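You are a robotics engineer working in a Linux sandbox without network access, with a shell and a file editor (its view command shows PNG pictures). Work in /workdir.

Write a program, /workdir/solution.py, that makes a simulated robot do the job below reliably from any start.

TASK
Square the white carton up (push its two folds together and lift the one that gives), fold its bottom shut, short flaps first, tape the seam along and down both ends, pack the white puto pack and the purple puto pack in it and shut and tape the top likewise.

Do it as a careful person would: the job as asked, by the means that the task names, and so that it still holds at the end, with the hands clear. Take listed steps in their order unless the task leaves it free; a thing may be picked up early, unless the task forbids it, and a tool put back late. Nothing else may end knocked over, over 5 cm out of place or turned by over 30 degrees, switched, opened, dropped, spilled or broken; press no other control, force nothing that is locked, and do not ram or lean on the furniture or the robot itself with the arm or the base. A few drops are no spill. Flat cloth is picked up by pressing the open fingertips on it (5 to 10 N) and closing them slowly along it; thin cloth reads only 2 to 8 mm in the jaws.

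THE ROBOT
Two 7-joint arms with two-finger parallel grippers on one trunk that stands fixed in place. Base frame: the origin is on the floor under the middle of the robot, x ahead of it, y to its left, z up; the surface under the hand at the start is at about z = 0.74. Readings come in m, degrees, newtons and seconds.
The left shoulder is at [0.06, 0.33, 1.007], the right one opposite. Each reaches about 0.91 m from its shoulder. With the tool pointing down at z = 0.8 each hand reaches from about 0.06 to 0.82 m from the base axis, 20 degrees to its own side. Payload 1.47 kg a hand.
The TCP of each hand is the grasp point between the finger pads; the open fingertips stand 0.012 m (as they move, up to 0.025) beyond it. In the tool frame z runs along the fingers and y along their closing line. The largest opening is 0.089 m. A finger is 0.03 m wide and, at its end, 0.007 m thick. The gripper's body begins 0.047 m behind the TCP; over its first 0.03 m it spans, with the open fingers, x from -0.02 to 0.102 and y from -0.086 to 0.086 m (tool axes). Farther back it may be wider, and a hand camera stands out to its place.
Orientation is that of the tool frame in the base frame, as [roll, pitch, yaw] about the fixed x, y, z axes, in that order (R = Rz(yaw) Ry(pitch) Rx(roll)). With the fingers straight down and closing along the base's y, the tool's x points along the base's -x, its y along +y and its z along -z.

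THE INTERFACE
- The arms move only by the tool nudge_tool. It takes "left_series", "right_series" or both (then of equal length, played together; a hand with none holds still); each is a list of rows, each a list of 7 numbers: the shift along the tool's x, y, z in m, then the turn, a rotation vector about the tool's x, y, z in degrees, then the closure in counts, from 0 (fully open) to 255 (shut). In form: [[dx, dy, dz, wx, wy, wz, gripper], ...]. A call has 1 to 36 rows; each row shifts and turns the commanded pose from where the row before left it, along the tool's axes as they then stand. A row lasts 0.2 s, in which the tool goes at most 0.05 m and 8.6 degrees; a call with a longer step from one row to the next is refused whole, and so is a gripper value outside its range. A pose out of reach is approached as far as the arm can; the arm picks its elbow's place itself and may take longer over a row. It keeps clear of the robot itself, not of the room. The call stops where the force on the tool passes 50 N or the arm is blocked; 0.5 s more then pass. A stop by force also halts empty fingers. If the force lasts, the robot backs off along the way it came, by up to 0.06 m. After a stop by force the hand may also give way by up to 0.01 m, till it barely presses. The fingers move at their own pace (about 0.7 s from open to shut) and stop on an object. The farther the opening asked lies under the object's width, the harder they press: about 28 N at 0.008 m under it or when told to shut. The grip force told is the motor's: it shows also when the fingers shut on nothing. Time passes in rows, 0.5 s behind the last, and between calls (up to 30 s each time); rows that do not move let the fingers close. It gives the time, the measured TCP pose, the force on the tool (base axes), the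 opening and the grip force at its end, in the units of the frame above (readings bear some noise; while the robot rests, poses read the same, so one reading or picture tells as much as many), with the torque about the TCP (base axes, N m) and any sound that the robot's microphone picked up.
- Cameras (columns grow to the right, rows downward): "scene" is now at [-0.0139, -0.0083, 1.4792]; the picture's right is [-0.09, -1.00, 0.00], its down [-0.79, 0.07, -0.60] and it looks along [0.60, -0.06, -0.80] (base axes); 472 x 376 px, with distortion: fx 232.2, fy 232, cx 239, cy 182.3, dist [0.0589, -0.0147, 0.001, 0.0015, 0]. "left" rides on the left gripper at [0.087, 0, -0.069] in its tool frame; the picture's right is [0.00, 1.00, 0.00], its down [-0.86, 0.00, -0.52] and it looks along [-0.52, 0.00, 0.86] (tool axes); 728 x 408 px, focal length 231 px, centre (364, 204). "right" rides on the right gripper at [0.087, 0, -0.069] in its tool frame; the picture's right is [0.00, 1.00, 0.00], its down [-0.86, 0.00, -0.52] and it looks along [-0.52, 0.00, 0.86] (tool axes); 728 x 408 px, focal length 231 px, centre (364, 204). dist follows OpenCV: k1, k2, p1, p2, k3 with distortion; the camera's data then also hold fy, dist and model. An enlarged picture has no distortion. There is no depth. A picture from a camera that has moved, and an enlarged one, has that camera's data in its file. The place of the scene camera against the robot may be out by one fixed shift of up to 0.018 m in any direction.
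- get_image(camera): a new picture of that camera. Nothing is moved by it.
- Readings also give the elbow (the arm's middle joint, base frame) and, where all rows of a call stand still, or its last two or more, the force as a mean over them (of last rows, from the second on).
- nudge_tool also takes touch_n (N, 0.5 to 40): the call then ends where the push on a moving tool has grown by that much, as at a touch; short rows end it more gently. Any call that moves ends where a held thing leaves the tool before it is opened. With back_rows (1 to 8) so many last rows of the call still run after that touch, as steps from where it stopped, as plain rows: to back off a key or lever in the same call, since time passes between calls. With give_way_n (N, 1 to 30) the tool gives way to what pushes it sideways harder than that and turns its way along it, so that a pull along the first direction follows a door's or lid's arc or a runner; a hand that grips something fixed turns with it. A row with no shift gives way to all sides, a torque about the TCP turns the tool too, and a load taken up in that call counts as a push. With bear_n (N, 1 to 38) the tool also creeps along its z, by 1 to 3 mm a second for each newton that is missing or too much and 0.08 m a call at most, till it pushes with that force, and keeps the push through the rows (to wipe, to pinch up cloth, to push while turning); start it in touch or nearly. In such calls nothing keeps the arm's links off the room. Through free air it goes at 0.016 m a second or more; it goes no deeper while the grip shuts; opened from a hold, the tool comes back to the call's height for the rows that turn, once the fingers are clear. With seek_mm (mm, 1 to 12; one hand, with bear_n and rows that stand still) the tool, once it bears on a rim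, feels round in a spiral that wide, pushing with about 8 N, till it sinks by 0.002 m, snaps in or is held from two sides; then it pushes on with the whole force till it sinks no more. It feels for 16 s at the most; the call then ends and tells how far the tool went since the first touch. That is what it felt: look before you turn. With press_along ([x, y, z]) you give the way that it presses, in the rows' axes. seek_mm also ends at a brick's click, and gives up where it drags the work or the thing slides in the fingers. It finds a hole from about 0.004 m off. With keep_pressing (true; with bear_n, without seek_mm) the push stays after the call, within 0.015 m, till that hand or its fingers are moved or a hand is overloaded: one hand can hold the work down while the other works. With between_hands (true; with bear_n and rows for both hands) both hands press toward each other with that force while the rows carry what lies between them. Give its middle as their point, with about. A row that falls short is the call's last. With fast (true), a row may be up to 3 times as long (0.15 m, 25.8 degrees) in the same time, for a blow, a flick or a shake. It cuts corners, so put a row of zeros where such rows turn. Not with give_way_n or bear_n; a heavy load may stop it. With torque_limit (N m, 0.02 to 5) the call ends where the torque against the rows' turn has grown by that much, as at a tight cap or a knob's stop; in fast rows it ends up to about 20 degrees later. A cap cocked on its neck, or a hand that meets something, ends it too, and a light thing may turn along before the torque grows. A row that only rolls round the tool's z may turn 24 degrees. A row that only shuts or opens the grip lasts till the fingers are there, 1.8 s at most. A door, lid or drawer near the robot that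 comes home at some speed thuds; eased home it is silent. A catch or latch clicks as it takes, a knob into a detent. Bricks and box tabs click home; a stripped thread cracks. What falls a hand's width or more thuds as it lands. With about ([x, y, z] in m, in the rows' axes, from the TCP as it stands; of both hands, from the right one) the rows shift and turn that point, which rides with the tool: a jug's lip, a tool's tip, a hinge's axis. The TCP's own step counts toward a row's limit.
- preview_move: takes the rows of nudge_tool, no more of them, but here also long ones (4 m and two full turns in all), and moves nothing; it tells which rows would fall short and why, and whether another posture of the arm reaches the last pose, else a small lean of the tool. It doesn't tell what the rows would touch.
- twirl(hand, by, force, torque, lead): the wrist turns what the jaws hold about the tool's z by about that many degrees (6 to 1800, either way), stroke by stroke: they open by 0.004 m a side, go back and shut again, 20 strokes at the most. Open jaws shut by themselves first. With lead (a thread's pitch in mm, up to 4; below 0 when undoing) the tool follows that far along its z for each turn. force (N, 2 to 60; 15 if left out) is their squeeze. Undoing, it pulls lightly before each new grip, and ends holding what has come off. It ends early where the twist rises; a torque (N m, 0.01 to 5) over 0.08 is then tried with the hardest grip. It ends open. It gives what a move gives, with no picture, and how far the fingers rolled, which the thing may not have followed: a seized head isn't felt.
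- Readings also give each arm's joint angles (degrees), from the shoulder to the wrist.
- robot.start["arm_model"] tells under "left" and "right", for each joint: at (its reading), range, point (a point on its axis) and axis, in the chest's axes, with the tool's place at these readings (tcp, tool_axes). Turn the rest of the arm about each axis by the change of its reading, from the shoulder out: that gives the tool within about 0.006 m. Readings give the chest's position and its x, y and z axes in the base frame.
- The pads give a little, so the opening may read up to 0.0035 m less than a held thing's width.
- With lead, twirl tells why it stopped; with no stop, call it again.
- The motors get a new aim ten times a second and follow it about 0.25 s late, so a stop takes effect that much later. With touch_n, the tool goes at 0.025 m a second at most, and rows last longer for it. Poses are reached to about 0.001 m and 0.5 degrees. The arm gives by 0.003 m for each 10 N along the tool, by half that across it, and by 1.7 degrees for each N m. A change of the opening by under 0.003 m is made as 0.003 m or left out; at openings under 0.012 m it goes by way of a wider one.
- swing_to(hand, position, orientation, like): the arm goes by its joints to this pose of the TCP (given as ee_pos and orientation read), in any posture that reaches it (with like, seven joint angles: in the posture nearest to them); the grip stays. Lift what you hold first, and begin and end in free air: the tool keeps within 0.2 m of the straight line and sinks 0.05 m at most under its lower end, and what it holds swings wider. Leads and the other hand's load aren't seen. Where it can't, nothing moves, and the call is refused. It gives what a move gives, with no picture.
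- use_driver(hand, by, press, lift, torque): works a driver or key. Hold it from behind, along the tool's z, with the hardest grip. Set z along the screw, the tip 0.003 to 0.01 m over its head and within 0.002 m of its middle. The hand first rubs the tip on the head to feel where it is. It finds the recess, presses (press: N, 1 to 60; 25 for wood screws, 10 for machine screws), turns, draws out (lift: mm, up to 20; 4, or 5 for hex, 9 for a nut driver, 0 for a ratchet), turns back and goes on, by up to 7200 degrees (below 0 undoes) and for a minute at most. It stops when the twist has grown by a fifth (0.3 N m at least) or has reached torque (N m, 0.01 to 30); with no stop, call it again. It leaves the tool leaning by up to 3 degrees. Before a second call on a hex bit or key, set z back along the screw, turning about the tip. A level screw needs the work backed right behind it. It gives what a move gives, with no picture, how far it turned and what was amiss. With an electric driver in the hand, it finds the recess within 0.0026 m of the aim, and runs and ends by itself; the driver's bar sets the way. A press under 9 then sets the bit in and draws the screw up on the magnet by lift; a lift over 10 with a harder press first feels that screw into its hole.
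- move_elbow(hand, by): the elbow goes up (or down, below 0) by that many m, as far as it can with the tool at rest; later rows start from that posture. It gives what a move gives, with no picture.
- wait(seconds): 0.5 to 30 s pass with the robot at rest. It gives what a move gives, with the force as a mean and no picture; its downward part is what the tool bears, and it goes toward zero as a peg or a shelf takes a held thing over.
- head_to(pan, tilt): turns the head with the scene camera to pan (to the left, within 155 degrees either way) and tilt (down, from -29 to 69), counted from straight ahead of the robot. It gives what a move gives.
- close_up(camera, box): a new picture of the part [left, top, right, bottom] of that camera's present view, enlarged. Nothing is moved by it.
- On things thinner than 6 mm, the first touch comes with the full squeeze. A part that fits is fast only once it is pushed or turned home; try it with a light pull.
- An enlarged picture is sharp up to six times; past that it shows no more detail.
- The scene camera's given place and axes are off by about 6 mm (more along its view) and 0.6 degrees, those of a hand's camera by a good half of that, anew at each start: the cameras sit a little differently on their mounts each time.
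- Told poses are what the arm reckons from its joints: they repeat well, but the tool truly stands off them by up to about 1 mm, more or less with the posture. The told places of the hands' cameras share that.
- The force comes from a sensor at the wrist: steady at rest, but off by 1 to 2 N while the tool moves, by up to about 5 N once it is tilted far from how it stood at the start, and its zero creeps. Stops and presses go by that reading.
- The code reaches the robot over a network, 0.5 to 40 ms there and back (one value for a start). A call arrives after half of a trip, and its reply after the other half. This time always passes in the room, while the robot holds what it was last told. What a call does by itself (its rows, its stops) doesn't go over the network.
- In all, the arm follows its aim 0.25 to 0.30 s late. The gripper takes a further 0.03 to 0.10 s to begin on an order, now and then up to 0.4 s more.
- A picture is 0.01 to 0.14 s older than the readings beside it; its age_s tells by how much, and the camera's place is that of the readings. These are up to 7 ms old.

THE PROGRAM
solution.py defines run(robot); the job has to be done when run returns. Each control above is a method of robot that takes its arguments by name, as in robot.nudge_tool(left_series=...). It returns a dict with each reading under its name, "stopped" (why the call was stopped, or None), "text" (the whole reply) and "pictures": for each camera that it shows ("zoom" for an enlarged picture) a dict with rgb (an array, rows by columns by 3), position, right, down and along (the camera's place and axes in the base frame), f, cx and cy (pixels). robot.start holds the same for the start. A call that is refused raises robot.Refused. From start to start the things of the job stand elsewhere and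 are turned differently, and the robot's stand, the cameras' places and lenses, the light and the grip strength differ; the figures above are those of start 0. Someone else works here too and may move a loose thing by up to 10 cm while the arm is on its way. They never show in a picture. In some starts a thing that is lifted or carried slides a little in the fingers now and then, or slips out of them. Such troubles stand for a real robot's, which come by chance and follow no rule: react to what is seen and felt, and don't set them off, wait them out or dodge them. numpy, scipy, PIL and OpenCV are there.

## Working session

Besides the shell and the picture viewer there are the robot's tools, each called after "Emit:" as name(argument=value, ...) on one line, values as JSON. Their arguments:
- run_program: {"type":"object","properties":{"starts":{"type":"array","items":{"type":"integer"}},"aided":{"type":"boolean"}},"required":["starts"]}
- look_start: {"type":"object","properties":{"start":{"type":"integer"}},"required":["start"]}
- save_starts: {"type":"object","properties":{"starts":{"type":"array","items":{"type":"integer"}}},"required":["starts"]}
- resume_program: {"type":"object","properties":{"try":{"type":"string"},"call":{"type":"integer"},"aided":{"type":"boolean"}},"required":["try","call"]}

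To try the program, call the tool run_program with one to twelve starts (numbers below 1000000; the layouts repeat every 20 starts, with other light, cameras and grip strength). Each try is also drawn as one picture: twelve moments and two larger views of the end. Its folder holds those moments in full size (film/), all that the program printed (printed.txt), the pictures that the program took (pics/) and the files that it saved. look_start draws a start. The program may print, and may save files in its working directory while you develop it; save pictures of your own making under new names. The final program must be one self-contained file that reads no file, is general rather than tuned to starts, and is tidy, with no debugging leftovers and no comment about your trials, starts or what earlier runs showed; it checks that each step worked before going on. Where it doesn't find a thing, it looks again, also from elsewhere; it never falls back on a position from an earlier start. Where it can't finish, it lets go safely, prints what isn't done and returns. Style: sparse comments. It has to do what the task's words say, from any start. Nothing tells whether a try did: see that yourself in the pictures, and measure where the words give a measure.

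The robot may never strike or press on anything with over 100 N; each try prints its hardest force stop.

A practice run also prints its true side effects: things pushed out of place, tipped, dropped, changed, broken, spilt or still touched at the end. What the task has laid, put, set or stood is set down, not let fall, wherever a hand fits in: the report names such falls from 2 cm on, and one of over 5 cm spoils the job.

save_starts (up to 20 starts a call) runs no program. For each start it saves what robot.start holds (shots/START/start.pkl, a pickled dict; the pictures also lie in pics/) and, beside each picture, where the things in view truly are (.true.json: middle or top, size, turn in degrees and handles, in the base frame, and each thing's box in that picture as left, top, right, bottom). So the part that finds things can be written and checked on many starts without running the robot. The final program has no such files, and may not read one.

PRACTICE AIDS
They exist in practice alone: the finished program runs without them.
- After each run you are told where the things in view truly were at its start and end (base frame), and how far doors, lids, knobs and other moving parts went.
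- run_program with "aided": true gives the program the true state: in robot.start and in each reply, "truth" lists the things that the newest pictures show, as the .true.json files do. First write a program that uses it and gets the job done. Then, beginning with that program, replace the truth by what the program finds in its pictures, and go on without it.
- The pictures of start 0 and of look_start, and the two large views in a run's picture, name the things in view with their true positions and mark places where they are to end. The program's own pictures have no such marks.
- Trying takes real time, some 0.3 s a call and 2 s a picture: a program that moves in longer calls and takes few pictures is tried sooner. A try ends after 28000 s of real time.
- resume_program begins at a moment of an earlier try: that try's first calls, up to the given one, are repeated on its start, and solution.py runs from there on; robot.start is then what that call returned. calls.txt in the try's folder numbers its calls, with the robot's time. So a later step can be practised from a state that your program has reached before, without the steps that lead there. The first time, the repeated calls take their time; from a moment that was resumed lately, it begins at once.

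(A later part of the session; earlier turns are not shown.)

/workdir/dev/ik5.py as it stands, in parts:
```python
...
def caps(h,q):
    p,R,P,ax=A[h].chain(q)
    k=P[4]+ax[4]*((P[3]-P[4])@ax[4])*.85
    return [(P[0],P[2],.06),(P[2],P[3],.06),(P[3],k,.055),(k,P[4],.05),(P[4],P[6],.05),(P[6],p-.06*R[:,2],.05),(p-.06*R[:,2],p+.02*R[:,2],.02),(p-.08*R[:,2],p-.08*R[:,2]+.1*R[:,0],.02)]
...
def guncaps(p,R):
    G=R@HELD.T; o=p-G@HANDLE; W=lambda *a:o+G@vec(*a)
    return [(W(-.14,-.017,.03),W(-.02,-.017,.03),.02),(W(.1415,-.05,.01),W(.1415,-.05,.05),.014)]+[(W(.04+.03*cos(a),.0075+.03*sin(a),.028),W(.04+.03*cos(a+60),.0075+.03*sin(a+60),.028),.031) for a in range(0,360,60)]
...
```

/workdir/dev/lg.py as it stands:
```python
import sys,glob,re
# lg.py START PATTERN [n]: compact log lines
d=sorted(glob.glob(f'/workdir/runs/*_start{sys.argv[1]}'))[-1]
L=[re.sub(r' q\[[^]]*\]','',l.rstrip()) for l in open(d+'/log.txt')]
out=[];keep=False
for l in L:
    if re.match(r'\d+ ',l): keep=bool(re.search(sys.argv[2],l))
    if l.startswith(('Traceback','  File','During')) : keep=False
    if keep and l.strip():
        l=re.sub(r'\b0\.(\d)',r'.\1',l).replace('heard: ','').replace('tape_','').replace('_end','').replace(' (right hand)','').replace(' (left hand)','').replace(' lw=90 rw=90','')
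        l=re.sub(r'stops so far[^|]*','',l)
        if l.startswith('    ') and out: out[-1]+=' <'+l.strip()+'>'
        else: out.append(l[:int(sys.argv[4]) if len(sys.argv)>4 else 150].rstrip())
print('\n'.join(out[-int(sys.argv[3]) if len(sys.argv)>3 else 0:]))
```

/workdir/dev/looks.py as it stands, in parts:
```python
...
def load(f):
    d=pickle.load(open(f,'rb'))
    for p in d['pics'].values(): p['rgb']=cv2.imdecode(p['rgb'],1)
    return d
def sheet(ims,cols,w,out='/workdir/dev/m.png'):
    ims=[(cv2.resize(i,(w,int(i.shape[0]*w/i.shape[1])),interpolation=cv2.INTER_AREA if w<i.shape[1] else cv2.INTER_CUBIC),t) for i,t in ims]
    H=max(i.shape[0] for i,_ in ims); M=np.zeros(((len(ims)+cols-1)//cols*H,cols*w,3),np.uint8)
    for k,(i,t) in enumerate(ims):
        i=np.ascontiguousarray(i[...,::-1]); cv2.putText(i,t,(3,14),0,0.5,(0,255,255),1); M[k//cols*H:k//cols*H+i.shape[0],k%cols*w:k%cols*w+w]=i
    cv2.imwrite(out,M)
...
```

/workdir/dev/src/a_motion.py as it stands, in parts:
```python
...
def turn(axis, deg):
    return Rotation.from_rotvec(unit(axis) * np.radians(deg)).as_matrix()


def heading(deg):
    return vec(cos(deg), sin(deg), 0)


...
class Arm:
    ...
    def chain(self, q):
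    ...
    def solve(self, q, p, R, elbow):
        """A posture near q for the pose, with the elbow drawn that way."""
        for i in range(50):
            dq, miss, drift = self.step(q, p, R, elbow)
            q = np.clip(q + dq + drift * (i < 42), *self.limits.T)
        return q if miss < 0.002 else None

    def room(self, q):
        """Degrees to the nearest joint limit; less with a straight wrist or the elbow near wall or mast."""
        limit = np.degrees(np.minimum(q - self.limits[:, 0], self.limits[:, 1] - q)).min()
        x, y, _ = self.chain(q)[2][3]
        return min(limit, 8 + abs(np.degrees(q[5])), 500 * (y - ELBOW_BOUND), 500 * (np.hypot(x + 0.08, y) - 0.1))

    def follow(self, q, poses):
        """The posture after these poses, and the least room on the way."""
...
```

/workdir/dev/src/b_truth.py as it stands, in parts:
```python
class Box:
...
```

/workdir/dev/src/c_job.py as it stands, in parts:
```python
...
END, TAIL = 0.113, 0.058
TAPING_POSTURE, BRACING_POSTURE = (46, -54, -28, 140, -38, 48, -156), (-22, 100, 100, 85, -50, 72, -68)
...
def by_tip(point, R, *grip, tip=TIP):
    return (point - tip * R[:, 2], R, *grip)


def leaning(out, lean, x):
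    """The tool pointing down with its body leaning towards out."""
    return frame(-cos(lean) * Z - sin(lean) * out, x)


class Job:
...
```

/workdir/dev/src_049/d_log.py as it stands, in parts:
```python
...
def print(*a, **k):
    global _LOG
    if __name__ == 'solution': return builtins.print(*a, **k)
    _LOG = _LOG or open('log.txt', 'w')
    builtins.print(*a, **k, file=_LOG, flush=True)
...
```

View /workdir/dev/m.png

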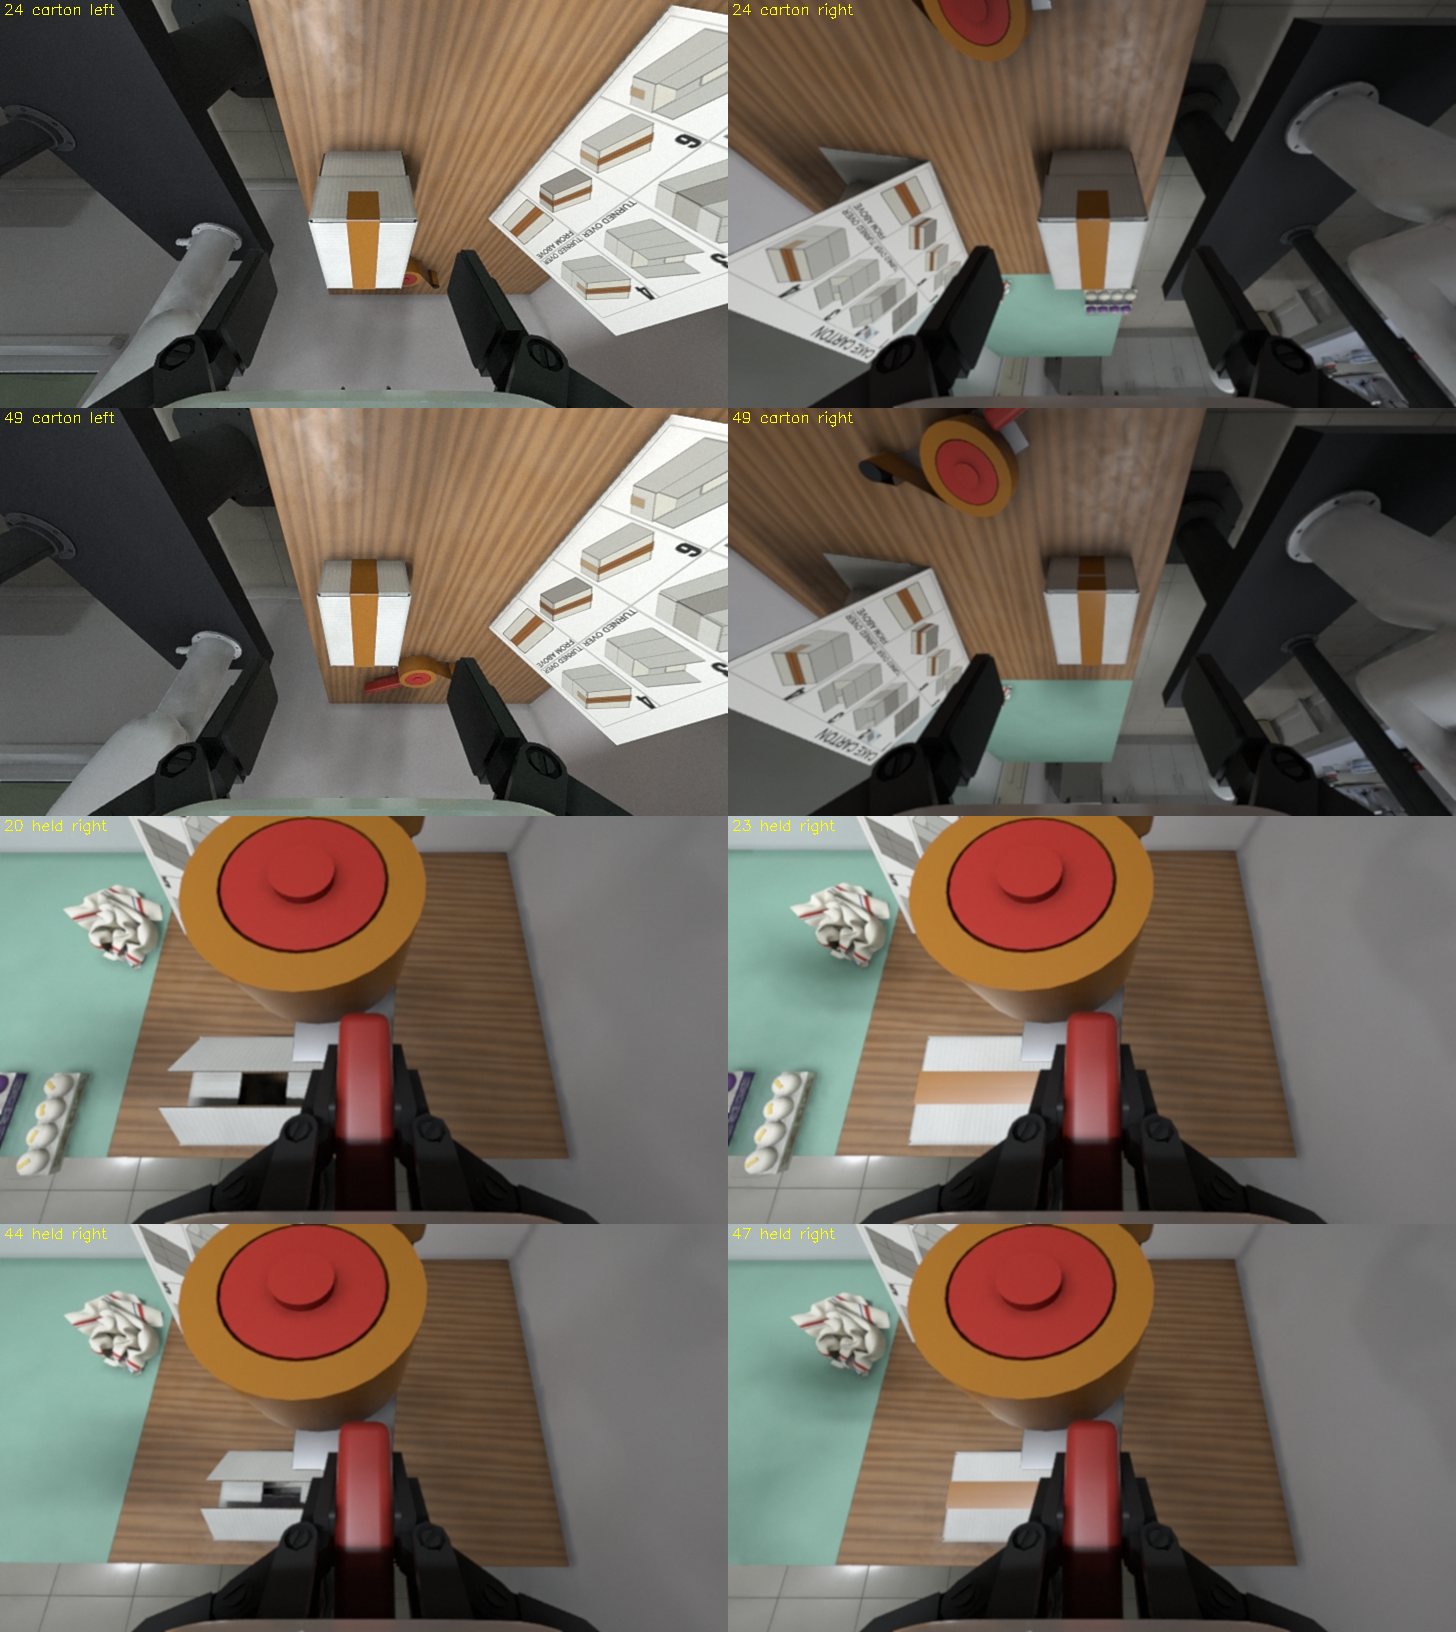

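```bash
cd /workdir && python3 - <<'E'
import sys; sys.path.insert(0,'dev')
from looks import *
A=load('runs/057_start20/look049.pkl'); B=load('runs/057_start20/look024.pkl')
g=lambda i,k:np.clip(i*k,0,255).astype(np.uint8)
sheet([(A['pics']['left']['rgb'][140:210,305:425],'top l'),(g(A['pics']['right']['rgb'][140:210,305:425],2.),'top r'),(B['pics']['left']['rgb'][170:240,305:425],'bot l'),(g(B['pics']['right']['rgb'][170:240,305:425],2.),'bot r'),(A['pics']['left']['rgb'][0:340,480:728].transpose(1,0,2)[:,::-1][::-1,::-1],'leaf')],2,720)
E
python3 dev/lg.py 20 'roll|tape_' 130 170 | grep -n snap
```

```text
48:356 second:743 r[.468 .069 1.03 ] F[.5 4.9 .5] e[-2 2 1] !! snap
62:627 roll:685 r[.47 -.317 1.013] F[-.1 -4.7 .3] !! snap, rip
98:680 roll:685 r[.47 .091 .942] F[-.3 4.6 1.1] e[0 3 7] !! snap, rip
99:681 second:743 r[.47 .067 .957] F[.6 3.7 -.1] e[-0 3 5] !! snap
```

View /workdir/dev/m.png

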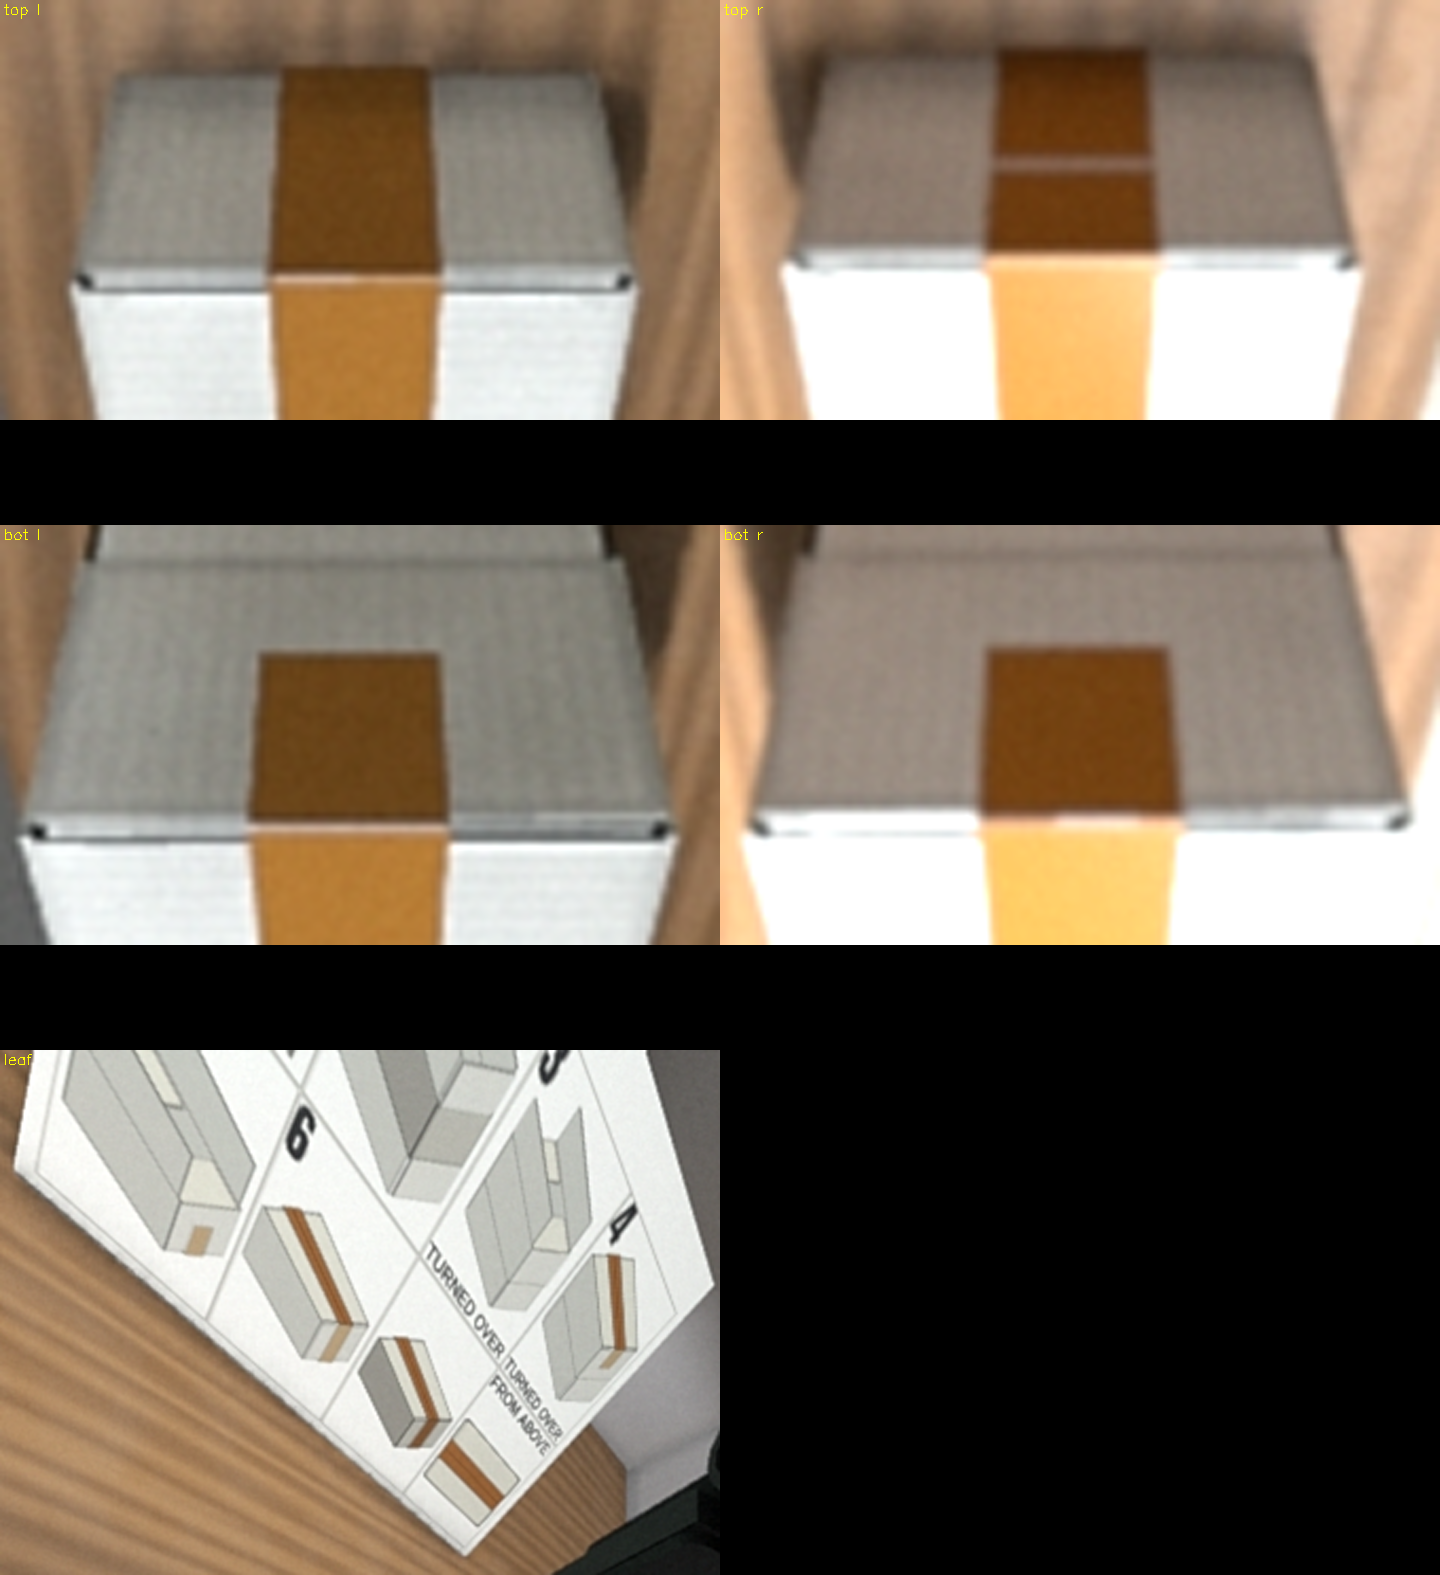

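```bash
cd /workdir && cat dev/ik3.py dev/ik9.py dev/ik5.py; grep -E "tape_second_end:(726|731|733)|roll:685" runs/057_start23/log.txt | tail -12 | cut -c1-200; cat dev/ik10.py dev/ik11.py
```

```text
import sys; sys.path.insert(0,'dev')
from lib1 import *
import pickle
ST=pickle.load(open('/workdir/shots/0/start.pkl','rb'))
ARM={h:Arm(ST['arm_model'][h]) for h in HANDS}
def segd(a,b,c,d,n=9):
    s=np.linspace(0,1,n)[:,None]; P=a+s*(b-a); u=d-c; k=np.clip((P-c)@u/(u@u+1e-12),0,1)[:,None]
    return np.linalg.norm(P-c-k*u,axis=1).min()
def caps(h,q):
    p,R,P,J=ARM[h].fk(q); A=J[3:].T
    sh=V(.06,.33*S[h],1.007); el=P[3]; w=p-0.247*R[:,2]
    k=sh+A[2]*((el-sh)@A[2]); f0=P[4]+A[4]*((el-P[4])@A[4]); f1=P[4]+A[4]*((w-P[4])@A[4])
    return dict(up=(sh,k,.06),el=(k,f0,.06),fore=(f0,f1,.048),wr=(f1,w,.048),hand=(w,p-.09*R[:,2],.048),cam=(p+R@V(.09,0,-.08),p+R@V(.04,0,-.16),.022),fing=(p-.07*R[:,2],p+.01*R[:,2],.025))
MAST=(V(-.08,0,.7),V(-.08,0,1.5),.03)
def clear(h,q,wall=-.66):
    c=caps(h,q); m=[]
    for n,(a,b,r) in c.items():
        m.append((segd(a,b,*MAST[:2])-r-MAST[2],n+'-mast'))
        m.append((min(a[1],b[1])-r-wall,n+'-wall'))
        if n in('up','el','fore','wr'): m.append((min(a[2],b[2])-r-.76,n+'-table'))
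        if n in('fore','wr','hand','cam'):
            for s in(1,-1): m.append((segd(a,b,V(.06,.33*s,.74),V(.06,.33*s,1.007))-r-.065,n+'-base'))
        if n in('hand','cam'): m.append((segd(a,b,*c['up'][:2])-r-.06,n+'-up'))
    return min(m)
def track(h,q,path,step=0.03):
    a=ARM[h]; Q=[]; p0,R0=a.fk(q)[:2]; worst=0
    for p,R in path:
        rv=Rot.from_matrix(R@R0.T).as_rotvec(); n=int(max(1,np.linalg.norm(p-p0)/step,np.linalg.norm(rv)/0.12))+1
        for k in range(1,n+1):
            pk=p0+(p-p0)*k/n; Rk=Rot.from_rotvec(rv*k/n).as_matrix()@R0
            for _ in range(2):
                e,J,P=a.err(q,pk,Rk); q=q+J.T@np.linalg.solve(J@J.T+1e-4*np.eye(6),e)
            Q.append(q); worst=max(worst,np.linalg.norm(e))
        p0,R0=p,R
    return np.array(Q),worst
def postures(h,p,R,n=40,seed=0):
    a=ARM[h]; rng=np.random.default_rng(seed); out=[]
    for i in range(n):
        q0=rng.uniform([-120,-80,-120,30,-170,-80,-170],[120,80,120,160,170,150,170])
        q,e=a.solve(q0,p,R,False,40)
        if e<1e-3: out.append(np.radians(q))
    return out
def margin(h,Q):
    L=ARM[h].lim; m=np.degrees(np.minimum(Q-L[:,0],L[:,1]-Q)); return m.min(),int(m.min(0).argmin())+1
def tape_path(C,al,top,p2=326):
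    v=Rz(al)@X; t=np.cross(Z,v); T=V(C[0],C[1],top)
    return [gun(T+x*t+z*Z,psi,v) for x,z,psi in ((-.15,.05,268),(-.125,-.065,268),(-.125,.012,268),(-.05,.012,268),(0,.012,285),(.05,.012,305),(.125,.012,p2),(.125,-.07,p2),(.125,-.07,298),(.16,.05,298))]
if __name__=='__main__':
  for x in map(float,sys.argv[1:]):
   for y in (-.25,-.15,-.05,.05):
    o=f'{x} {y:5.2f}'
    for al in (0,15,30,45,60):
      path=tape_path((x,y),al,.9165); best=(-9,)
      for q in postures('right',*path[0],n=24):
        Q,w=track('right',q,path)
        m,j=margin('right',Q); c=min(clear('right',k) for k in Q[::3]) if m>-20 else (-1,'')
        sc=min(m/500,c[0],0.05-w*5)
        if sc>best[0]: best=(sc,m,j,c,np.degrees(q).round(),np.degrees(Q[-8]).round())
      if len(best)>1: print(x,y,al,f'{best[0]:.3f} J{best[2]} {best[1]:.0f} {best[3][0]:.3f} {best[3][1]}',best[4],best[5],flush=True)
import sys,itertools; sys.path.insert(0,'/workdir/dev')
from ik5 import *
def dists(a,b):
    s=np.linspace(0,1,14)[:,None]; o=[]
    for i,(p,q,r) in enumerate(a):
        for j,(u,v,w) in enumerate(b):
            o.append((round(float(np.linalg.norm((p+s*(q-p))[:,None]-(u+s*(v-u))[None],axis=2).min()-r-w),3),i,j))
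    return sorted(o)
def setup(c,yaw,st):
    j=Job.__new__(Job); j.box=Box(c,yaw,st); return j.box,j.roller_at
def right(gun,last):
    start=gun(-END-.035,.06,-2); q=A['right'].solve(np.radians(TAPING_POSTURE),*start,0*Z)
    return A['right'].follow(q,[gun(-.13,-.06,-2),gun(-.055,.012,-2),gun(-.01,.012,14),gun(.04,.01,32),gun(.1,.01,50),last])
def left(box,az,lean=54,far=.04,side=.01,el=.2,roll=0):
    out=heading(az); R=leaning(out,lean,-out)@turn(Z,roll)
    hold=by_tip(box.face+far*box.far+side*box.left+.013*Z,R,255)
    return A['left'].solve(np.radians(BRACING_POSTURE),*hold[:2],Y+el*Z)
if __name__=='__main__':
  for c,yaw,g in (((.4805,-.1035),12,(END+.026,-.05,51.1)),((.404,-.0995),11,(END+.012,-.03,49))):
    box,gun=setup(c,yaw,'inverted'); qr,m=right(gun,gun(*g)); ql=left(box,np.interp(c[0],(.4,.48),(40,54)))
    print(np.degrees(qr).round(),m,np.degrees(ql).round()); print(dists(caps('left',ql),caps('right',qr))[:5])
    print(A['left'].chain(ql)[2].round(3)[[0,3,4,6]].tolist(),A['right'].chain(qr)[2].round(3)[[0,3,4,6]].tolist())
import sys,itertools; sys.path.insert(0,'/workdir')
from solution import *
import solution as S
chest=vec(0,0,1.007); A={h:Arm(ARM_MODEL[h],chest) for h in HANDS}
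def caps(h,q):
    p,R,P,ax=A[h].chain(q)
    k=P[4]+ax[4]*((P[3]-P[4])@ax[4])*.85
    return [(P[0],P[2],.06),(P[2],P[3],.06),(P[3],k,.055),(k,P[4],.05),(P[4],P[6],.05),(P[6],p-.06*R[:,2],.05),(p-.06*R[:,2],p+.02*R[:,2],.02),(p-.08*R[:,2],p-.08*R[:,2]+.1*R[:,0],.02)]
def dist(a,b):
    s=np.linspace(0,1,12)[:,None]; best=(9,)
    for i,(p,q,r) in enumerate(a):
        for j,(u,v,w) in enumerate(b):
            d=np.linalg.norm((p+s*(q-p))[:,None]-(u+s*(v-u))[None],axis=2).min()-r-w
            best=min(best,(round(d,3),i,j))
    return best
def guncaps(p,R):
    G=R@HELD.T; o=p-G@HANDLE; W=lambda *a:o+G@vec(*a)
    return [(W(-.14,-.017,.03),W(-.02,-.017,.03),.02),(W(.1415,-.05,.01),W(.1415,-.05,.05),.014)]+[(W(.04+.03*cos(a),.0075+.03*sin(a),.028),W(.04+.03*cos(a+60),.0075+.03*sin(a+60),.028),.031) for a in range(0,360,60)]
if __name__=='__main__':
  for wx,st in itertools.product((.40,.48),('inverted','upright')):
    box=Box((wx,-.11),0,st); face=box.top+.0015*Z; end=.113
    def gun(along, up, tilt):
        G = frame(-box.far, -sin(tilt) * box.left - cos(tilt) * Z)
        return face + along * box.left + up * Z - G @ (ROLLER - HANDLE), G @ HELD
    start=gun(-end-.035,.06,-2); q=A['right'].solve(np.radians([40,-54,-26,142,-42,50,-143]),*start,0*Z); Q=[]
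    for g in ((-.13,-.06,-2),(-.055,.012,-2),(0,.012,20),(.05,.012,38),(.1,.012,54),(.125,0,54),(.125,-.06,54),(.132,-.06,28),(.15,-.06,30),(.16,.05,30)):
        q,m=A['right'].follow(q,[gun(*g)]); Q.append((q,caps('right',q)+guncaps(*gun(*g)),m))
    print(wx,st,'right room',min(x[2] for x in Q).round(0),np.degrees(Q[6][0]).round(0))
    res=[]
    for az,lean,(dx,dy),roll,el in itertools.product((30,45,60),(35,50,62),((.035,.02),(.045,.06)),(0,90,180,270),(20,55,90)):
        out=heading(az); R=leaning(out,lean,out)@turn(Z,roll); pose=by_tip(face+dx*box.far+dy*box.left,R,255)
        for r0 in (0,-110,110):
            q=A['left'].solve(np.radians([0,0,0,110,0,70,r0]),*pose[:2],cos(el)*Z+sin(el)*Y)
            if q is not None and A['left'].room(q)>10: break
        else: continue
        d=min(dist(caps('left',q),x[1]) for x in Q[4:])
        res.append((d,az,lean,dy,roll,el,round(A['left'].room(q)),np.degrees(q).round(0),A['left'].chain(q)[2][3].round(2)))
    for r in sorted(res,key=lambda r:-r[0][0])[:6]: print('  ',*r)
316 roll:685 r[0.442 -0.115 1.129] F[-0.4 0 5.6] e[1 -0 3]  
318 roll:685 r[0.442 -0.051 1.119] F[-0.6 0.2 6.4] e[0 -1 4] !! heard: rip  
320 roll:685 r[0.442 0.012 1.104] F[-0.9 0.8 6 ] e[0 -1 4] !! heard: rip  
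322 roll:685 r[0.442 0.071 1.082] F[-1.1 0.5 6 ] e[-0 -1 4] !! heard: rip  
326 tape_second_end:731 l[0.499 -0.109 0.948] F[-0.2 0.1 -0.3]  
327 tape_second_end:731 l[0.499 -0.109 0.944] F[0 0.1 -0.4]  
328 tape_second_end:731 l[0.499 -0.109 0.942] F[-0.7 1.2 3.3]  
329 tape_second_end:731 l[0.499 -0.109 0.942] F[-1.3 2.7 8.1] e[1 1 5]  
330 tape_second_end:731 l[0.5 -0.109 0.941] F[-1.6 4.8 14.8] e[1 1 8]  
331 roll:685 r[0.442 0.086 1.081] F[-0.8 0.7 1.7] e[-0 -1 3]  
331 roll:685 r[0.441 0.088 1.079] F[-0.8 3.8 6.4] e[-1 1 6]  
333 tape_second_end:733 r[0.442 0.093 1.079] F[-1 0.8 1.5] !! right hand out of reach, approached as far as the arm can: row 3 (row 3: the arm would meet the other arm; short by 0.005 m and 0.0 degree
from ik9 import *
box,gun=setup((.4805,-.1035),12,'inverted')
q0=np.radians([65.8,30.5,12.1,76.5,-65.5,95.1,-128.6])
L={'s':[-22.2,71.8,80.6,81.5,-16.3,69.7,-83.2],'u':[-15.6,55,60.9,81.6,8.9,68.7,-97.9],'d':[-21.4,92.8,102.1,79.5,-44.7,79.9,-68.6]}
def seg(a,b,c,d):
    s=np.linspace(0,1,30)[:,None]; D=np.linalg.norm((a+s*(b-a))[:,None]-(c+s*(d-c))[None],axis=2); i=np.unravel_index(D.argmin(),D.shape); return round(float(D.min()),3),round(i[0]/29,1),round(i[1]/29,1)
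for k,z,t in (('s',0,60),('s',-.03,54),('s',-.05,51.1),('s',-.061,50),('u',0,52),('u',-.03,52),('u',-.045,50),('d',0,65),('d',-.03,60),('d',-.07,53)):
    qr=A['right'].follow(q0,[gun(END+.026,z,t)])[0]; ql=np.radians(L[k])
    p,R,P,ax=A['right'].chain(qr); _,_,Q,bx=A['left'].chain(ql)
    print(k,z,t,dists(caps('left',ql),caps('right',qr))[:3],'el',seg(Q[3]-.1*bx[3],Q[3]+.1*bx[3],p-.3*R[:,2],p-.1*R[:,2]),'up',seg(Q[0],Q[3],p-.3*R[:,2],p-.1*R[:,2]),'fore',seg(Q[3],Q[4],p-.3*R[:,2],p-.1*R[:,2]))
from ik9 import *
box,gun=setup((.44,-.16),0,'upright')
for az,lean,side,el in ((50,54,.05,-.2),(57,54,.04,-.2),(57,60,.04,-.4),(65,54,.01,-.4),(65,54,.04,-.4),(57,46,.04,-.4)):
    ql=left(box,az,lean,.04,side,el); c=caps('left',ql)
    print(az,lean,side,el,[dists(c,guncaps(*gun(*g)))[0] for g in ((.1,.01,50),(.125,-.062,50),(.13,-.062,36),(.15,.03,34))],'far',max(max(a[0],b[0])+r for a,b,r in c).round(3),'low',min(min(a[2],b[2])-r for a,b,r in c[:4]).round(3))
```

```bash
cd /workdir && grep -h "tape_second_end:726\|tape_first_end:702" runs/057_start23/log.txt runs/057_start20/log.txt | cut -c1-200; cat > dev/br.py <<'E'
import sys,itertools; sys.path.insert(0,'/workdir/dev')
from ik5 import *
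NAMES='up1 up2 el fore wr hand fing cam'.split()
def dists(a,b,n=3):
    s=np.linspace(0,1,14)[:,None]; o=[]
    for i,(p,q,r) in enumerate(a):
        for j,(u,v,w) in enumerate(b):
            o.append((round(float(np.linalg.norm((p+s*(q-p))[:,None]-(u+s*(v-u))[None],axis=2).min()-r-w),3),NAMES[i] if i<8 else i,NAMES[j] if j<8 else j))
    return sorted(o,key=lambda x:x[0])[:n]
def setup(c,yaw,st):
    j=Job.__new__(Job); j.box=Box(c,yaw,st); j.bias=np.zeros(3); return j.box,j.roller_at
def rightq(gun,tilt=50):
    start=gun(-END-.035,.06,-2); q=A['right'].solve(np.radians(TAPING_POSTURE),*start,0*Z)
    if q is None: return None,-90
    q,m=A['right'].follow(q,[gun(-.13,-.06,-2),gun(-.055,.012,-2),gun(-.025,.012,9),gun(.035,.01,30)]); Q=[]
    for g in ((.095,.01,tilt),(END+.018,.011,tilt),(END+.018,-.02,tilt),(END+.01,-.06,tilt),(END+.035,-.06,36),(END+.04,.06,32)):
        q,k=A['right'].follow(q,[gun(*g)]); m=min(m,k); Q.append((q,gun(*g)))
    return Q,m
def leftq(box,az,lean=60,far=.045,side=.035,el=-.35,roll=0,q0=BRACING_POSTURE):
    out=heading(box.yaw+az); R=leaning(out,lean,-out)@turn(Z,roll)
    hold=by_tip(box.face+far*box.far+side*box.left+.01*Z,R,255)
    return A['left'].solve(np.radians(q0),*hold[:2],Y+el*Z)
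if __name__=='__main__':
  for c,st in (((.442,-.161),'inverted'),((.47,-.161),'inverted'),((.47,-.161),'upright'),((.442,-.161),'upright')):
    box,gun=setup(c,0,st); Q,m=rightq(gun); ql=leftq(box,55); print(c,st,np.degrees(ql).round(),A['left'].chain(ql)[2][[3,4,6]].round(3).tolist())
    for q,g in Q[1:4]: print('   ',dists(caps('left',ql),caps('right',q)),A['right'].chain(q)[2][[3,4,6]].round(2).tolist())
E
python3 dev/br.py
```

```text
286 tape_first_end:702 SW r[0.442 -0.349 1.174] F[0 -0.1 -3.8] q[ 38 -58 -26 140 -39 54 -152]  
310 tape_second_end:726 SW l[0.528 0.18 1.1 ] F[0.1 1 2.6] q[-42 37 57 77 26 104 -108]  
296 tape_first_end:702 SW r[0.47 -0.349 1.175] F[0.1 -0.3 -3.9] q[ 40 -52 -29 136 -39 50 -153]  
320 tape_second_end:726 SW l[0.558 0.18 1.1 ] F[-0.7 -0.6 -0.6] q[-42 74 102 66 -18 106 -79]  
621 tape_first_end:702 SW r[0.47 -0.349 1.101] F[-0.9 -0.6 -4.6] q[ 37 -53 -33 148 -45 40 -149]  
644 tape_second_end:726 SW l[0.557 0.18 1.1 ] F[-0.1 -0.1 -0.3] q[-43 74 102 67 -16 105 -79]  
(0.442, -0.161) inverted [-20. 100. 105.  85. -49.  75. -64.] [[0.351, 0.381, 0.968], [0.575, 0.119, 1.034], [0.574, -0.002, 1.014]]
    [(0.056, 'wr', 'fing'), (0.057, 'fore', 'fing'), (0.076, 'fore', 'hand')] [[0.15, -0.16, 1.24], [0.24, 0.18, 1.23], [0.34, 0.18, 1.15]]
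    [(0.049, 'wr', 'fing'), (0.05, 'fore', 'fing'), (0.061, 'fore', 'hand')] [[0.16, -0.16, 1.23], [0.24, 0.18, 1.2], [0.34, 0.18, 1.12]]
    [(0.051, 'wr', 'fing'), (0.053, 'fore', 'hand'), (0.056, 'fore', 'fing')] [[0.16, -0.16, 1.23], [0.25, 0.17, 1.16], [0.34, 0.18, 1.08]]
(0.47, -0.161) inverted [-16.  98. 105.  76. -47.  78. -67.] [[0.355, 0.362, 0.978], [0.601, 0.119, 1.037], [0.602, -0.002, 1.014]]
    [(0.051, 'fore', 'fing'), (0.053, 'wr', 'fing'), (0.065, 'fore', 'hand')] [[0.15, -0.16, 1.23], [0.27, 0.18, 1.22], [0.37, 0.18, 1.15]]
    [(0.044, 'fore', 'fing'), (0.047, 'wr', 'fing'), (0.05, 'fore', 'hand')] [[0.16, -0.16, 1.23], [0.27, 0.18, 1.2], [0.37, 0.18, 1.12]]
    [(0.042, 'fore', 'hand'), (0.05, 'wr', 'fing'), (0.051, 'fore', 'fing')] [[0.16, -0.16, 1.23], [0.27, 0.17, 1.16], [0.37, 0.18, 1.08]]
(0.47, -0.161) upright [-17. 106. 103.  77. -52.  76. -71.] [[0.348, 0.363, 0.94], [0.598, 0.118, 0.967], [0.602, -0.002, 0.94]]
    [(0.046, 'fore', 'fing'), (0.05, 'wr', 'fing'), (0.056, 'fore', 'hand')] [[0.16, -0.15, 1.22], [0.27, 0.18, 1.16], [0.37, 0.18, 1.08]]
    [(0.04, 'fore', 'fing'), (0.042, 'fore', 'hand'), (0.044, 'wr', 'fing')] [[0.17, -0.15, 1.21], [0.28, 0.18, 1.13], [0.37, 0.18, 1.05]]
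    [(0.037, 'fore', 'hand'), (0.049, 'wr', 'fing'), (0.05, 'fore', 'fing')] [[0.17, -0.14, 1.21], [0.28, 0.17, 1.09], [0.37, 0.18, 1.01]]
(0.442, -0.161) upright [-21. 107. 102.  85. -54.  73. -68.] [[0.343, 0.382, 0.93], [0.572, 0.119, 0.964], [0.574, -0.002, 0.94]]
    [(0.052, 'fore', 'fing'), (0.053, 'wr', 'fing'), (0.067, 'fore', 'hand')] [[0.16, -0.16, 1.23], [0.25, 0.18, 1.16], [0.34, 0.18, 1.08]]
    [(0.046, 'fore', 'fing'), (0.047, 'wr', 'fing'), (0.053, 'fore', 'hand')] [[0.16, -0.15, 1.22], [0.25, 0.18, 1.13], [0.34, 0.18, 1.05]]
    [(0.047, 'fore', 'hand'), (0.05, 'wr', 'fing'), (0.054, 'fore', 'fing')] [[0.17, -0.15, 1.22], [0.25, 0.17, 1.1], [0.34, 0.18, 1.01]]
```

```bash
cd /workdir && grep -h "tape_second_end:726" /tmp/fake3.txt /tmp/fake0.txt | cut -c1-200; grep -h -B3 "tape_second_end:726" runs/057_start34/log.txt  | cut -c1-200; sed -n 170,182p runs/057_start23/calls.txt; grep -n "swing" runs/057_start23/calls.txt | tail -2; grep -n "swing" runs/057_start20/calls.txt
```

```text
266 tape_second_end:726 SW l[0.5272 0.1798 1.1001] F[0 0 0] q[-43 90 121 77 -33 107 -65]  
550 tape_second_end:726 SW l[0.5272 0.1798 1.1001] F[0 0 0] q[-43 91 122 76 -34 108 -65]  
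271 tape_second_end:726 SW l[0.5562 0.18 1.1 ] F[0 0 0] q[-38 86 119 65 -33 111 -69]  
554 tape_second_end:726 SW l[0.5562 0.18 1.1 ] F[0 0 0] q[-38 87 120 65 -34 111 -68]  
304 tape_first_end:714 l[0.44 -0.097 0.999] F[0.3 0.6 -0.1]  
304 tape_first_end:714 l[0.44 -0.097 0.999] F[0.3 0.6 -0.1]  
306 tape_second_end:725 l[0.477 0.18 1.099] F[-0.4 0.4 0.3]  
311 tape_second_end:726 SW l[0.528 0.18 1.1 ] F[0.3 0.6 0 ] q[-42 37 58 77 25 104 -108]  
170 291.4 s nudge_tool
171 292.1 s nudge_tool
172 293.5 s nudge_tool
173 296.2 s nudge_tool
174 297.6 s nudge_tool
175 298.4 s nudge_tool
176 299.1 s nudge_tool
177 300.7 s nudge_tool
178 302.2 s nudge_tool
179 302.9 s nudge_tool
180 305.5 s nudge_tool
181 310.3 s swing_to
182 312.2 s nudge_tool
166:166 285.6 s swing_to
181:181 310.3 s swing_to
2:2 7.5 s swing_to
3:3 12.8 s swing_to
68:68 141.4 s swing_to
101:101 190.4 s swing_to
115:115 220.5 s swing_to
120:120 229.0 s swing_to
131:131 250.9 s swing_to
151:151 272.7 s swing_to
168:168 296.1 s swing_to
183:183 319.9 s swing_to
215:215 368.4 s swing_to
222:222 384.8 s swing_to
242:242 410.0 s swing_to
272:272 457.2 s swing_to
308:308 514.0 s swing_to
322:322 544.1 s swing_to
327:327 552.7 s swing_to
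338:338 574.6 s swing_to
358:358 596.6 s swing_to
376:376 621.3 s swing_to
389:389 644.4 s swing_to
422:422 694.5 s swing_to
438:438 726.0 s swing_to
```

```bash
cd /workdir && cat > /tmp/t.py <<'E'
import sys; sys.path.insert(0,'/workdir/dev')
from br import *
for c,st in itertools.product(((.38,-.16),(.40,-.16),(.42,-.16),(.50,-.16)),('inverted','upright')):
    box,gun=setup(c,0,st); Q,m=rightq(gun)
    for az,el in ((55,-.35),(55,-.1),(62,-.35)):
        ql=leftq(box,az,el=el); cl=caps('left',ql)
        print(c,st,az,el,round(m),np.degrees(ql).round(),round(A['left'].room(ql)),min(dists(cl,caps('right',q),1)[0] for q,g in Q),min(dists(cl,guncaps(*g),1)[0] for q,g in Q),'far',max(max(a[0],b[0])+r for a,b,r in cl).round(3),'elbow z',A['left'].chain(ql)[2][3,2].round(3))
E
python3 /tmp/t.py
```

```text
(0.38, -0.16) inverted 55 -0.35 16 [-27. 103. 103. 101. -52.  69. -57.] 15 (0.052, 'wr', 'fing') (0.012, 'hand', 'el') far 0.57 elbow z 0.951
(0.38, -0.16) inverted 55 -0.1 16 [-29.  91.  94. 102. -38.  60. -64.] 27 (0.048, 'wr', 'fing') (0.012, 'hand', 'el') far 0.563 elbow z 1.007
(0.38, -0.16) inverted 62 -0.35 16 [-31. 105. 102. 108. -58.  62. -49.] 13 (0.032, 'wr', 'fing') (0.003, 'hand', 'el') far 0.546 elbow z 0.941
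(0.38, -0.16) upright 55 -0.35 5 [-28. 111.  99. 101. -59.  68. -60.] 7 (0.05, 'wr', 'fing') (0.012, 'hand', 'el') far 0.566 elbow z 0.91
(0.38, -0.16) upright 55 -0.1 5 [-29.  99.  90. 103. -46.  59. -67.] 19 (0.047, 'wr', 'fing') (0.012, 'hand', 'el') far 0.562 elbow z 0.963
(0.38, -0.16) upright 62 -0.35 5 [-32. 113.  97. 108. -65.  61. -53.] 5 (0.03, 'wr', 'fing') (0.003, 'hand', 'el') far 0.546 elbow z 0.9
(0.4, -0.16) inverted 55 -0.35 18 [-25. 102. 104.  96. -51.  70. -59.] 16 (0.051, 'wr', 'fing') (0.012, 'hand', 'el') far 0.588 elbow z 0.956
(0.4, -0.16) inverted 55 -0.1 18 [-27.  90.  94.  98. -37.  62. -66.] 28 (0.047, 'wr', 'fing') (0.012, 'hand', 'el') far 0.582 elbow z 1.009
(0.4, -0.16) inverted 62 -0.35 18 [-29. 104. 103. 104. -57.  64. -51.] 14 (0.031, 'wr', 'fing') (0.003, 'hand', 'el') far 0.566 elbow z 0.946
(0.4, -0.16) upright 55 -0.35 8 [-26. 110. 100.  96. -57.  69. -63.] 8 (0.049, 'wr', 'fing') (0.012, 'hand', 'el') far 0.584 elbow z 0.916
(0.4, -0.16) upright 55 -0.1 8 [-27.  98.  90.  98. -44.  61. -69.] 20 (0.046, 'wr', 'fing') (0.012, 'hand', 'el') far 0.582 elbow z 0.967
(0.4, -0.16) upright 62 -0.35 8 [-30. 112.  98. 104. -63.  63. -55.] 6 (0.029, 'wr', 'fing') (0.003, 'hand', 'el') far 0.566 elbow z 0.905
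(0.42, -0.16) inverted 55 -0.35 20 [-23. 101. 104.  91. -50.  72. -61.] 17 (0.05, 'wr', 'fing') (0.012, 'hand', 'el') far 0.606 elbow z 0.962
(0.42, -0.16) inverted 55 -0.1 20 [-25.  90.  95.  92. -36.  65. -68.] 28 (0.046, 'wr', 'fing') (0.012, 'hand', 'el') far 0.602 elbow z 1.011
(0.42, -0.16) inverted 62 -0.35 20 [-27. 103. 103.  99. -55.  65. -54.] 15 (0.03, 'wr', 'fing') (0.003, 'hand', 'el') far 0.586 elbow z 0.951
(0.42, -0.16) upright 55 -0.35 11 [-24. 109. 101.  91. -56.  71. -65.] 9 (0.048, 'wr', 'fing') (0.012, 'hand', 'el') far 0.603 elbow z 0.922
(0.42, -0.16) upright 55 -0.1 11 [-25.  97.  91.  93. -42.  63. -71.] 21 (0.045, 'fore', 'fing') (0.012, 'hand', 'el') far 0.602 elbow z 0.97
(0.42, -0.16) upright 62 -0.35 11 [-28. 111.  99.  99. -61.  64. -58.] 7 (0.028, 'wr', 'fing') (0.003, 'hand', 'el') far 0.586 elbow z 0.911
(0.5, -0.16) inverted 55 -0.35 24 [-11.  96. 106.  65. -45.  82. -72.] 22 (0.027, 'fore', 'hand') (0.012, 'hand', 'el') far 0.682 elbow z 0.99
(0.5, -0.16) inverted 55 -0.1 24 [-13.  88.  94.  66. -32.  77. -77.] 30 (0.025, 'fore', 'hand') (0.009, 'fore', 'up1') far 0.682 elbow z 1.021
(0.5, -0.16) inverted 62 -0.35 24 [-18.  99. 105.  77. -50.  73. -64.] 19 (0.023, 'fore', 'hand') (0.003, 'hand', 'el') far 0.666 elbow z 0.975
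(0.5, -0.16) upright 55 -0.35 18 [-12. 103. 104.  66. -50.  80. -76.] 15 (0.023, 'fore', 'hand') (0.009, 'fore', 'up1') far 0.682 elbow z 0.953
(0.5, -0.16) upright 55 -0.1 18 [-13.  95.  92.  67. -37.  74. -80.] 23 (0.022, 'fore', 'hand') (0.005, 'fore', 'up1') far 0.682 elbow z 0.984
(0.5, -0.16) upright 62 -0.35 18 [-18. 106. 103.  77. -54.  71. -68.] 12 (0.018, 'fore', 'hand') (0.003, 'hand', 'el') far 0.666 elbow z 0.938
```

```bash
cd /workdir && cat > /tmp/t.py <<'E'
import sys; sys.path.insert(0,'/workdir/dev')
from br import *
for c,st in itertools.product(((.41,-.16),(.50,-.16)),('inverted','upright')):
    box,gun=setup(c,0,st)
    start=gun(-END-.035,.06,-2); q=A['right'].solve(np.radians(TAPING_POSTURE),*start,0*Z)
    ql=leftq(box,55,el=-.2); cl=caps('left',ql); print(c,st)
    for g in ((-.13,-.06,-2),(-.055,.01,-2),(-.025,.01,9),(.005,.01,20),(.035,.01,30),(.065,.01,40),(.095,.01,50),(END+.018,.011,50),(END+.01,-.06,50),(END+.035,-.06,36),(END+.04,.06,32),(.07,.06,20),(0,.06,10),(-.07,.06,4)):
        q,m=A['right'].follow(q,[gun(*g)]); print('  ',np.round(g,3),round(m),dists(cl,caps('right',q),1)[0],dists(cl,guncaps(*gun(*g)),2))
E
python3 /tmp/t.py | sed -n '1,15p;46,60p'
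```

```text
(0.41, -0.16) inverted
   [-0.13 -0.06 -2.  ] 19 (0.196, 'cam', 'hand') [(0.152, 'fing', 'up2'), (0.158, 'fing', 'fing')]
   [-0.055  0.01  -2.   ] 22 (0.138, 'cam', 'fing') [(0.064, 'fing', 'up2'), (0.106, 'hand', 'up2')]
   [-0.025  0.01   9.   ] 34 (0.082, 'cam', 'fing') [(0.035, 'fing', 'up2'), (0.076, 'cam', 'hand')]
   [ 0.005  0.01  20.   ] 43 (0.038, 'cam', 'fing') [(0.009, 'fing', 'up2'), (0.036, 'cam', 'hand')]
   [ 0.035  0.01  30.   ] 53 (0.033, 'cam', 'fing') [(-0.006, 'fing', 'up2'), (0.017, 'cam', 'hand')]
   [ 0.065  0.01  40.   ] 56 (0.068, 'hand', 'fing') [(0.004, 'fing', 'up2'), (0.015, 'hand', 'fing')]
   [ 0.095  0.01  50.   ] 56 (0.057, 'wr', 'fing') [(0.015, 'hand', 'up2'), (0.018, 'hand', 'el')]
   [ 0.131  0.011 50.   ] 54 (0.056, 'wr', 'fing') [(0.022, 'hand', 'up2'), (0.029, 'hand', 'el')]
   [ 0.123 -0.06  50.   ] 58 (0.051, 'wr', 'fing') [(0.013, 'hand', 'el'), (0.013, 'hand', 'fore')]
   [ 0.148 -0.06  36.   ] 65 (0.048, 'wr', 'fing') [(0.012, 'hand', 'el'), (0.012, 'hand', 'fore')]
   [ 0.153  0.06  32.   ] 56 (0.103, 'wr', 'fing') [(0.024, 'hand', 'up2'), (0.043, 'cam', 'el')]
   [ 0.07  0.06 20.  ] 49 (0.075, 'cam', 'fing') [(0.008, 'hand', 'up2'), (0.015, 'cam', 'fing')]
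   [ 0.    0.06 10.  ] 39 (0.092, 'cam', 'fing') [(0.033, 'fing', 'up2'), (0.053, 'hand', 'up2')]
   [-0.07  0.06  4.  ] 30 (0.154, 'cam', 'fing') [(0.088, 'fing', 'up2'), (0.115, 'hand', 'up2')]
(0.5, -0.16) upright
   [-0.13 -0.06 -2.  ] 18 (0.196, 'cam', 'hand') [(0.152, 'fing', 'up2'), (0.158, 'fing', 'fing')]
   [-0.055  0.01  -2.   ] 25 (0.138, 'cam', 'fing') [(0.064, 'fing', 'up2'), (0.106, 'hand', 'up2')]
   [-0.025  0.01   9.   ] 36 (0.082, 'cam', 'fing') [(0.035, 'fing', 'up2'), (0.076, 'cam', 'hand')]
   [ 0.005  0.01  20.   ] 44 (0.038, 'cam', 'fing') [(0.009, 'fing', 'up2'), (0.036, 'cam', 'hand')]
   [ 0.035  0.01  30.   ] 56 (0.033, 'cam', 'fing') [(-0.006, 'fing', 'up2'), (0.017, 'cam', 'hand')]
   [ 0.065  0.01  40.   ] 59 (0.067, 'wr', 'fing') [(0.004, 'fing', 'up2'), (0.015, 'hand', 'fing')]
   [ 0.095  0.01  50.   ] 55 (0.049, 'wr', 'fing') [(0.015, 'hand', 'up2'), (0.018, 'hand', 'el')]
   [ 0.131  0.011 50.   ] 53 (0.035, 'fore', 'fing') [(0.022, 'hand', 'up2'), (0.029, 'hand', 'el')]
   [ 0.123 -0.06  50.   ] 56 (0.024, 'fore', 'hand') [(0.006, 'fore', 'up1'), (0.013, 'hand', 'el')]
   [ 0.148 -0.06  36.   ] 64 (0.041, 'fore', 'hand') [(0.012, 'hand', 'el'), (0.012, 'hand', 'fore')]
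   [ 0.153  0.06  32.   ] 56 (0.088, 'fore', 'fing') [(0.024, 'hand', 'up2'), (0.043, 'cam', 'el')]
   [ 0.07  0.06 20.  ] 56 (0.075, 'cam', 'fing') [(0.008, 'hand', 'up2'), (0.015, 'cam', 'fing')]
   [ 0.    0.06 10.  ] 48 (0.092, 'cam', 'fing') [(0.033, 'fing', 'up2'), (0.053, 'hand', 'up2')]
   [-0.07  0.06  4.  ] 36 (0.154, 'cam', 'fing') [(0.088, 'fing', 'up2'), (0.115, 'hand', 'up2')]
```

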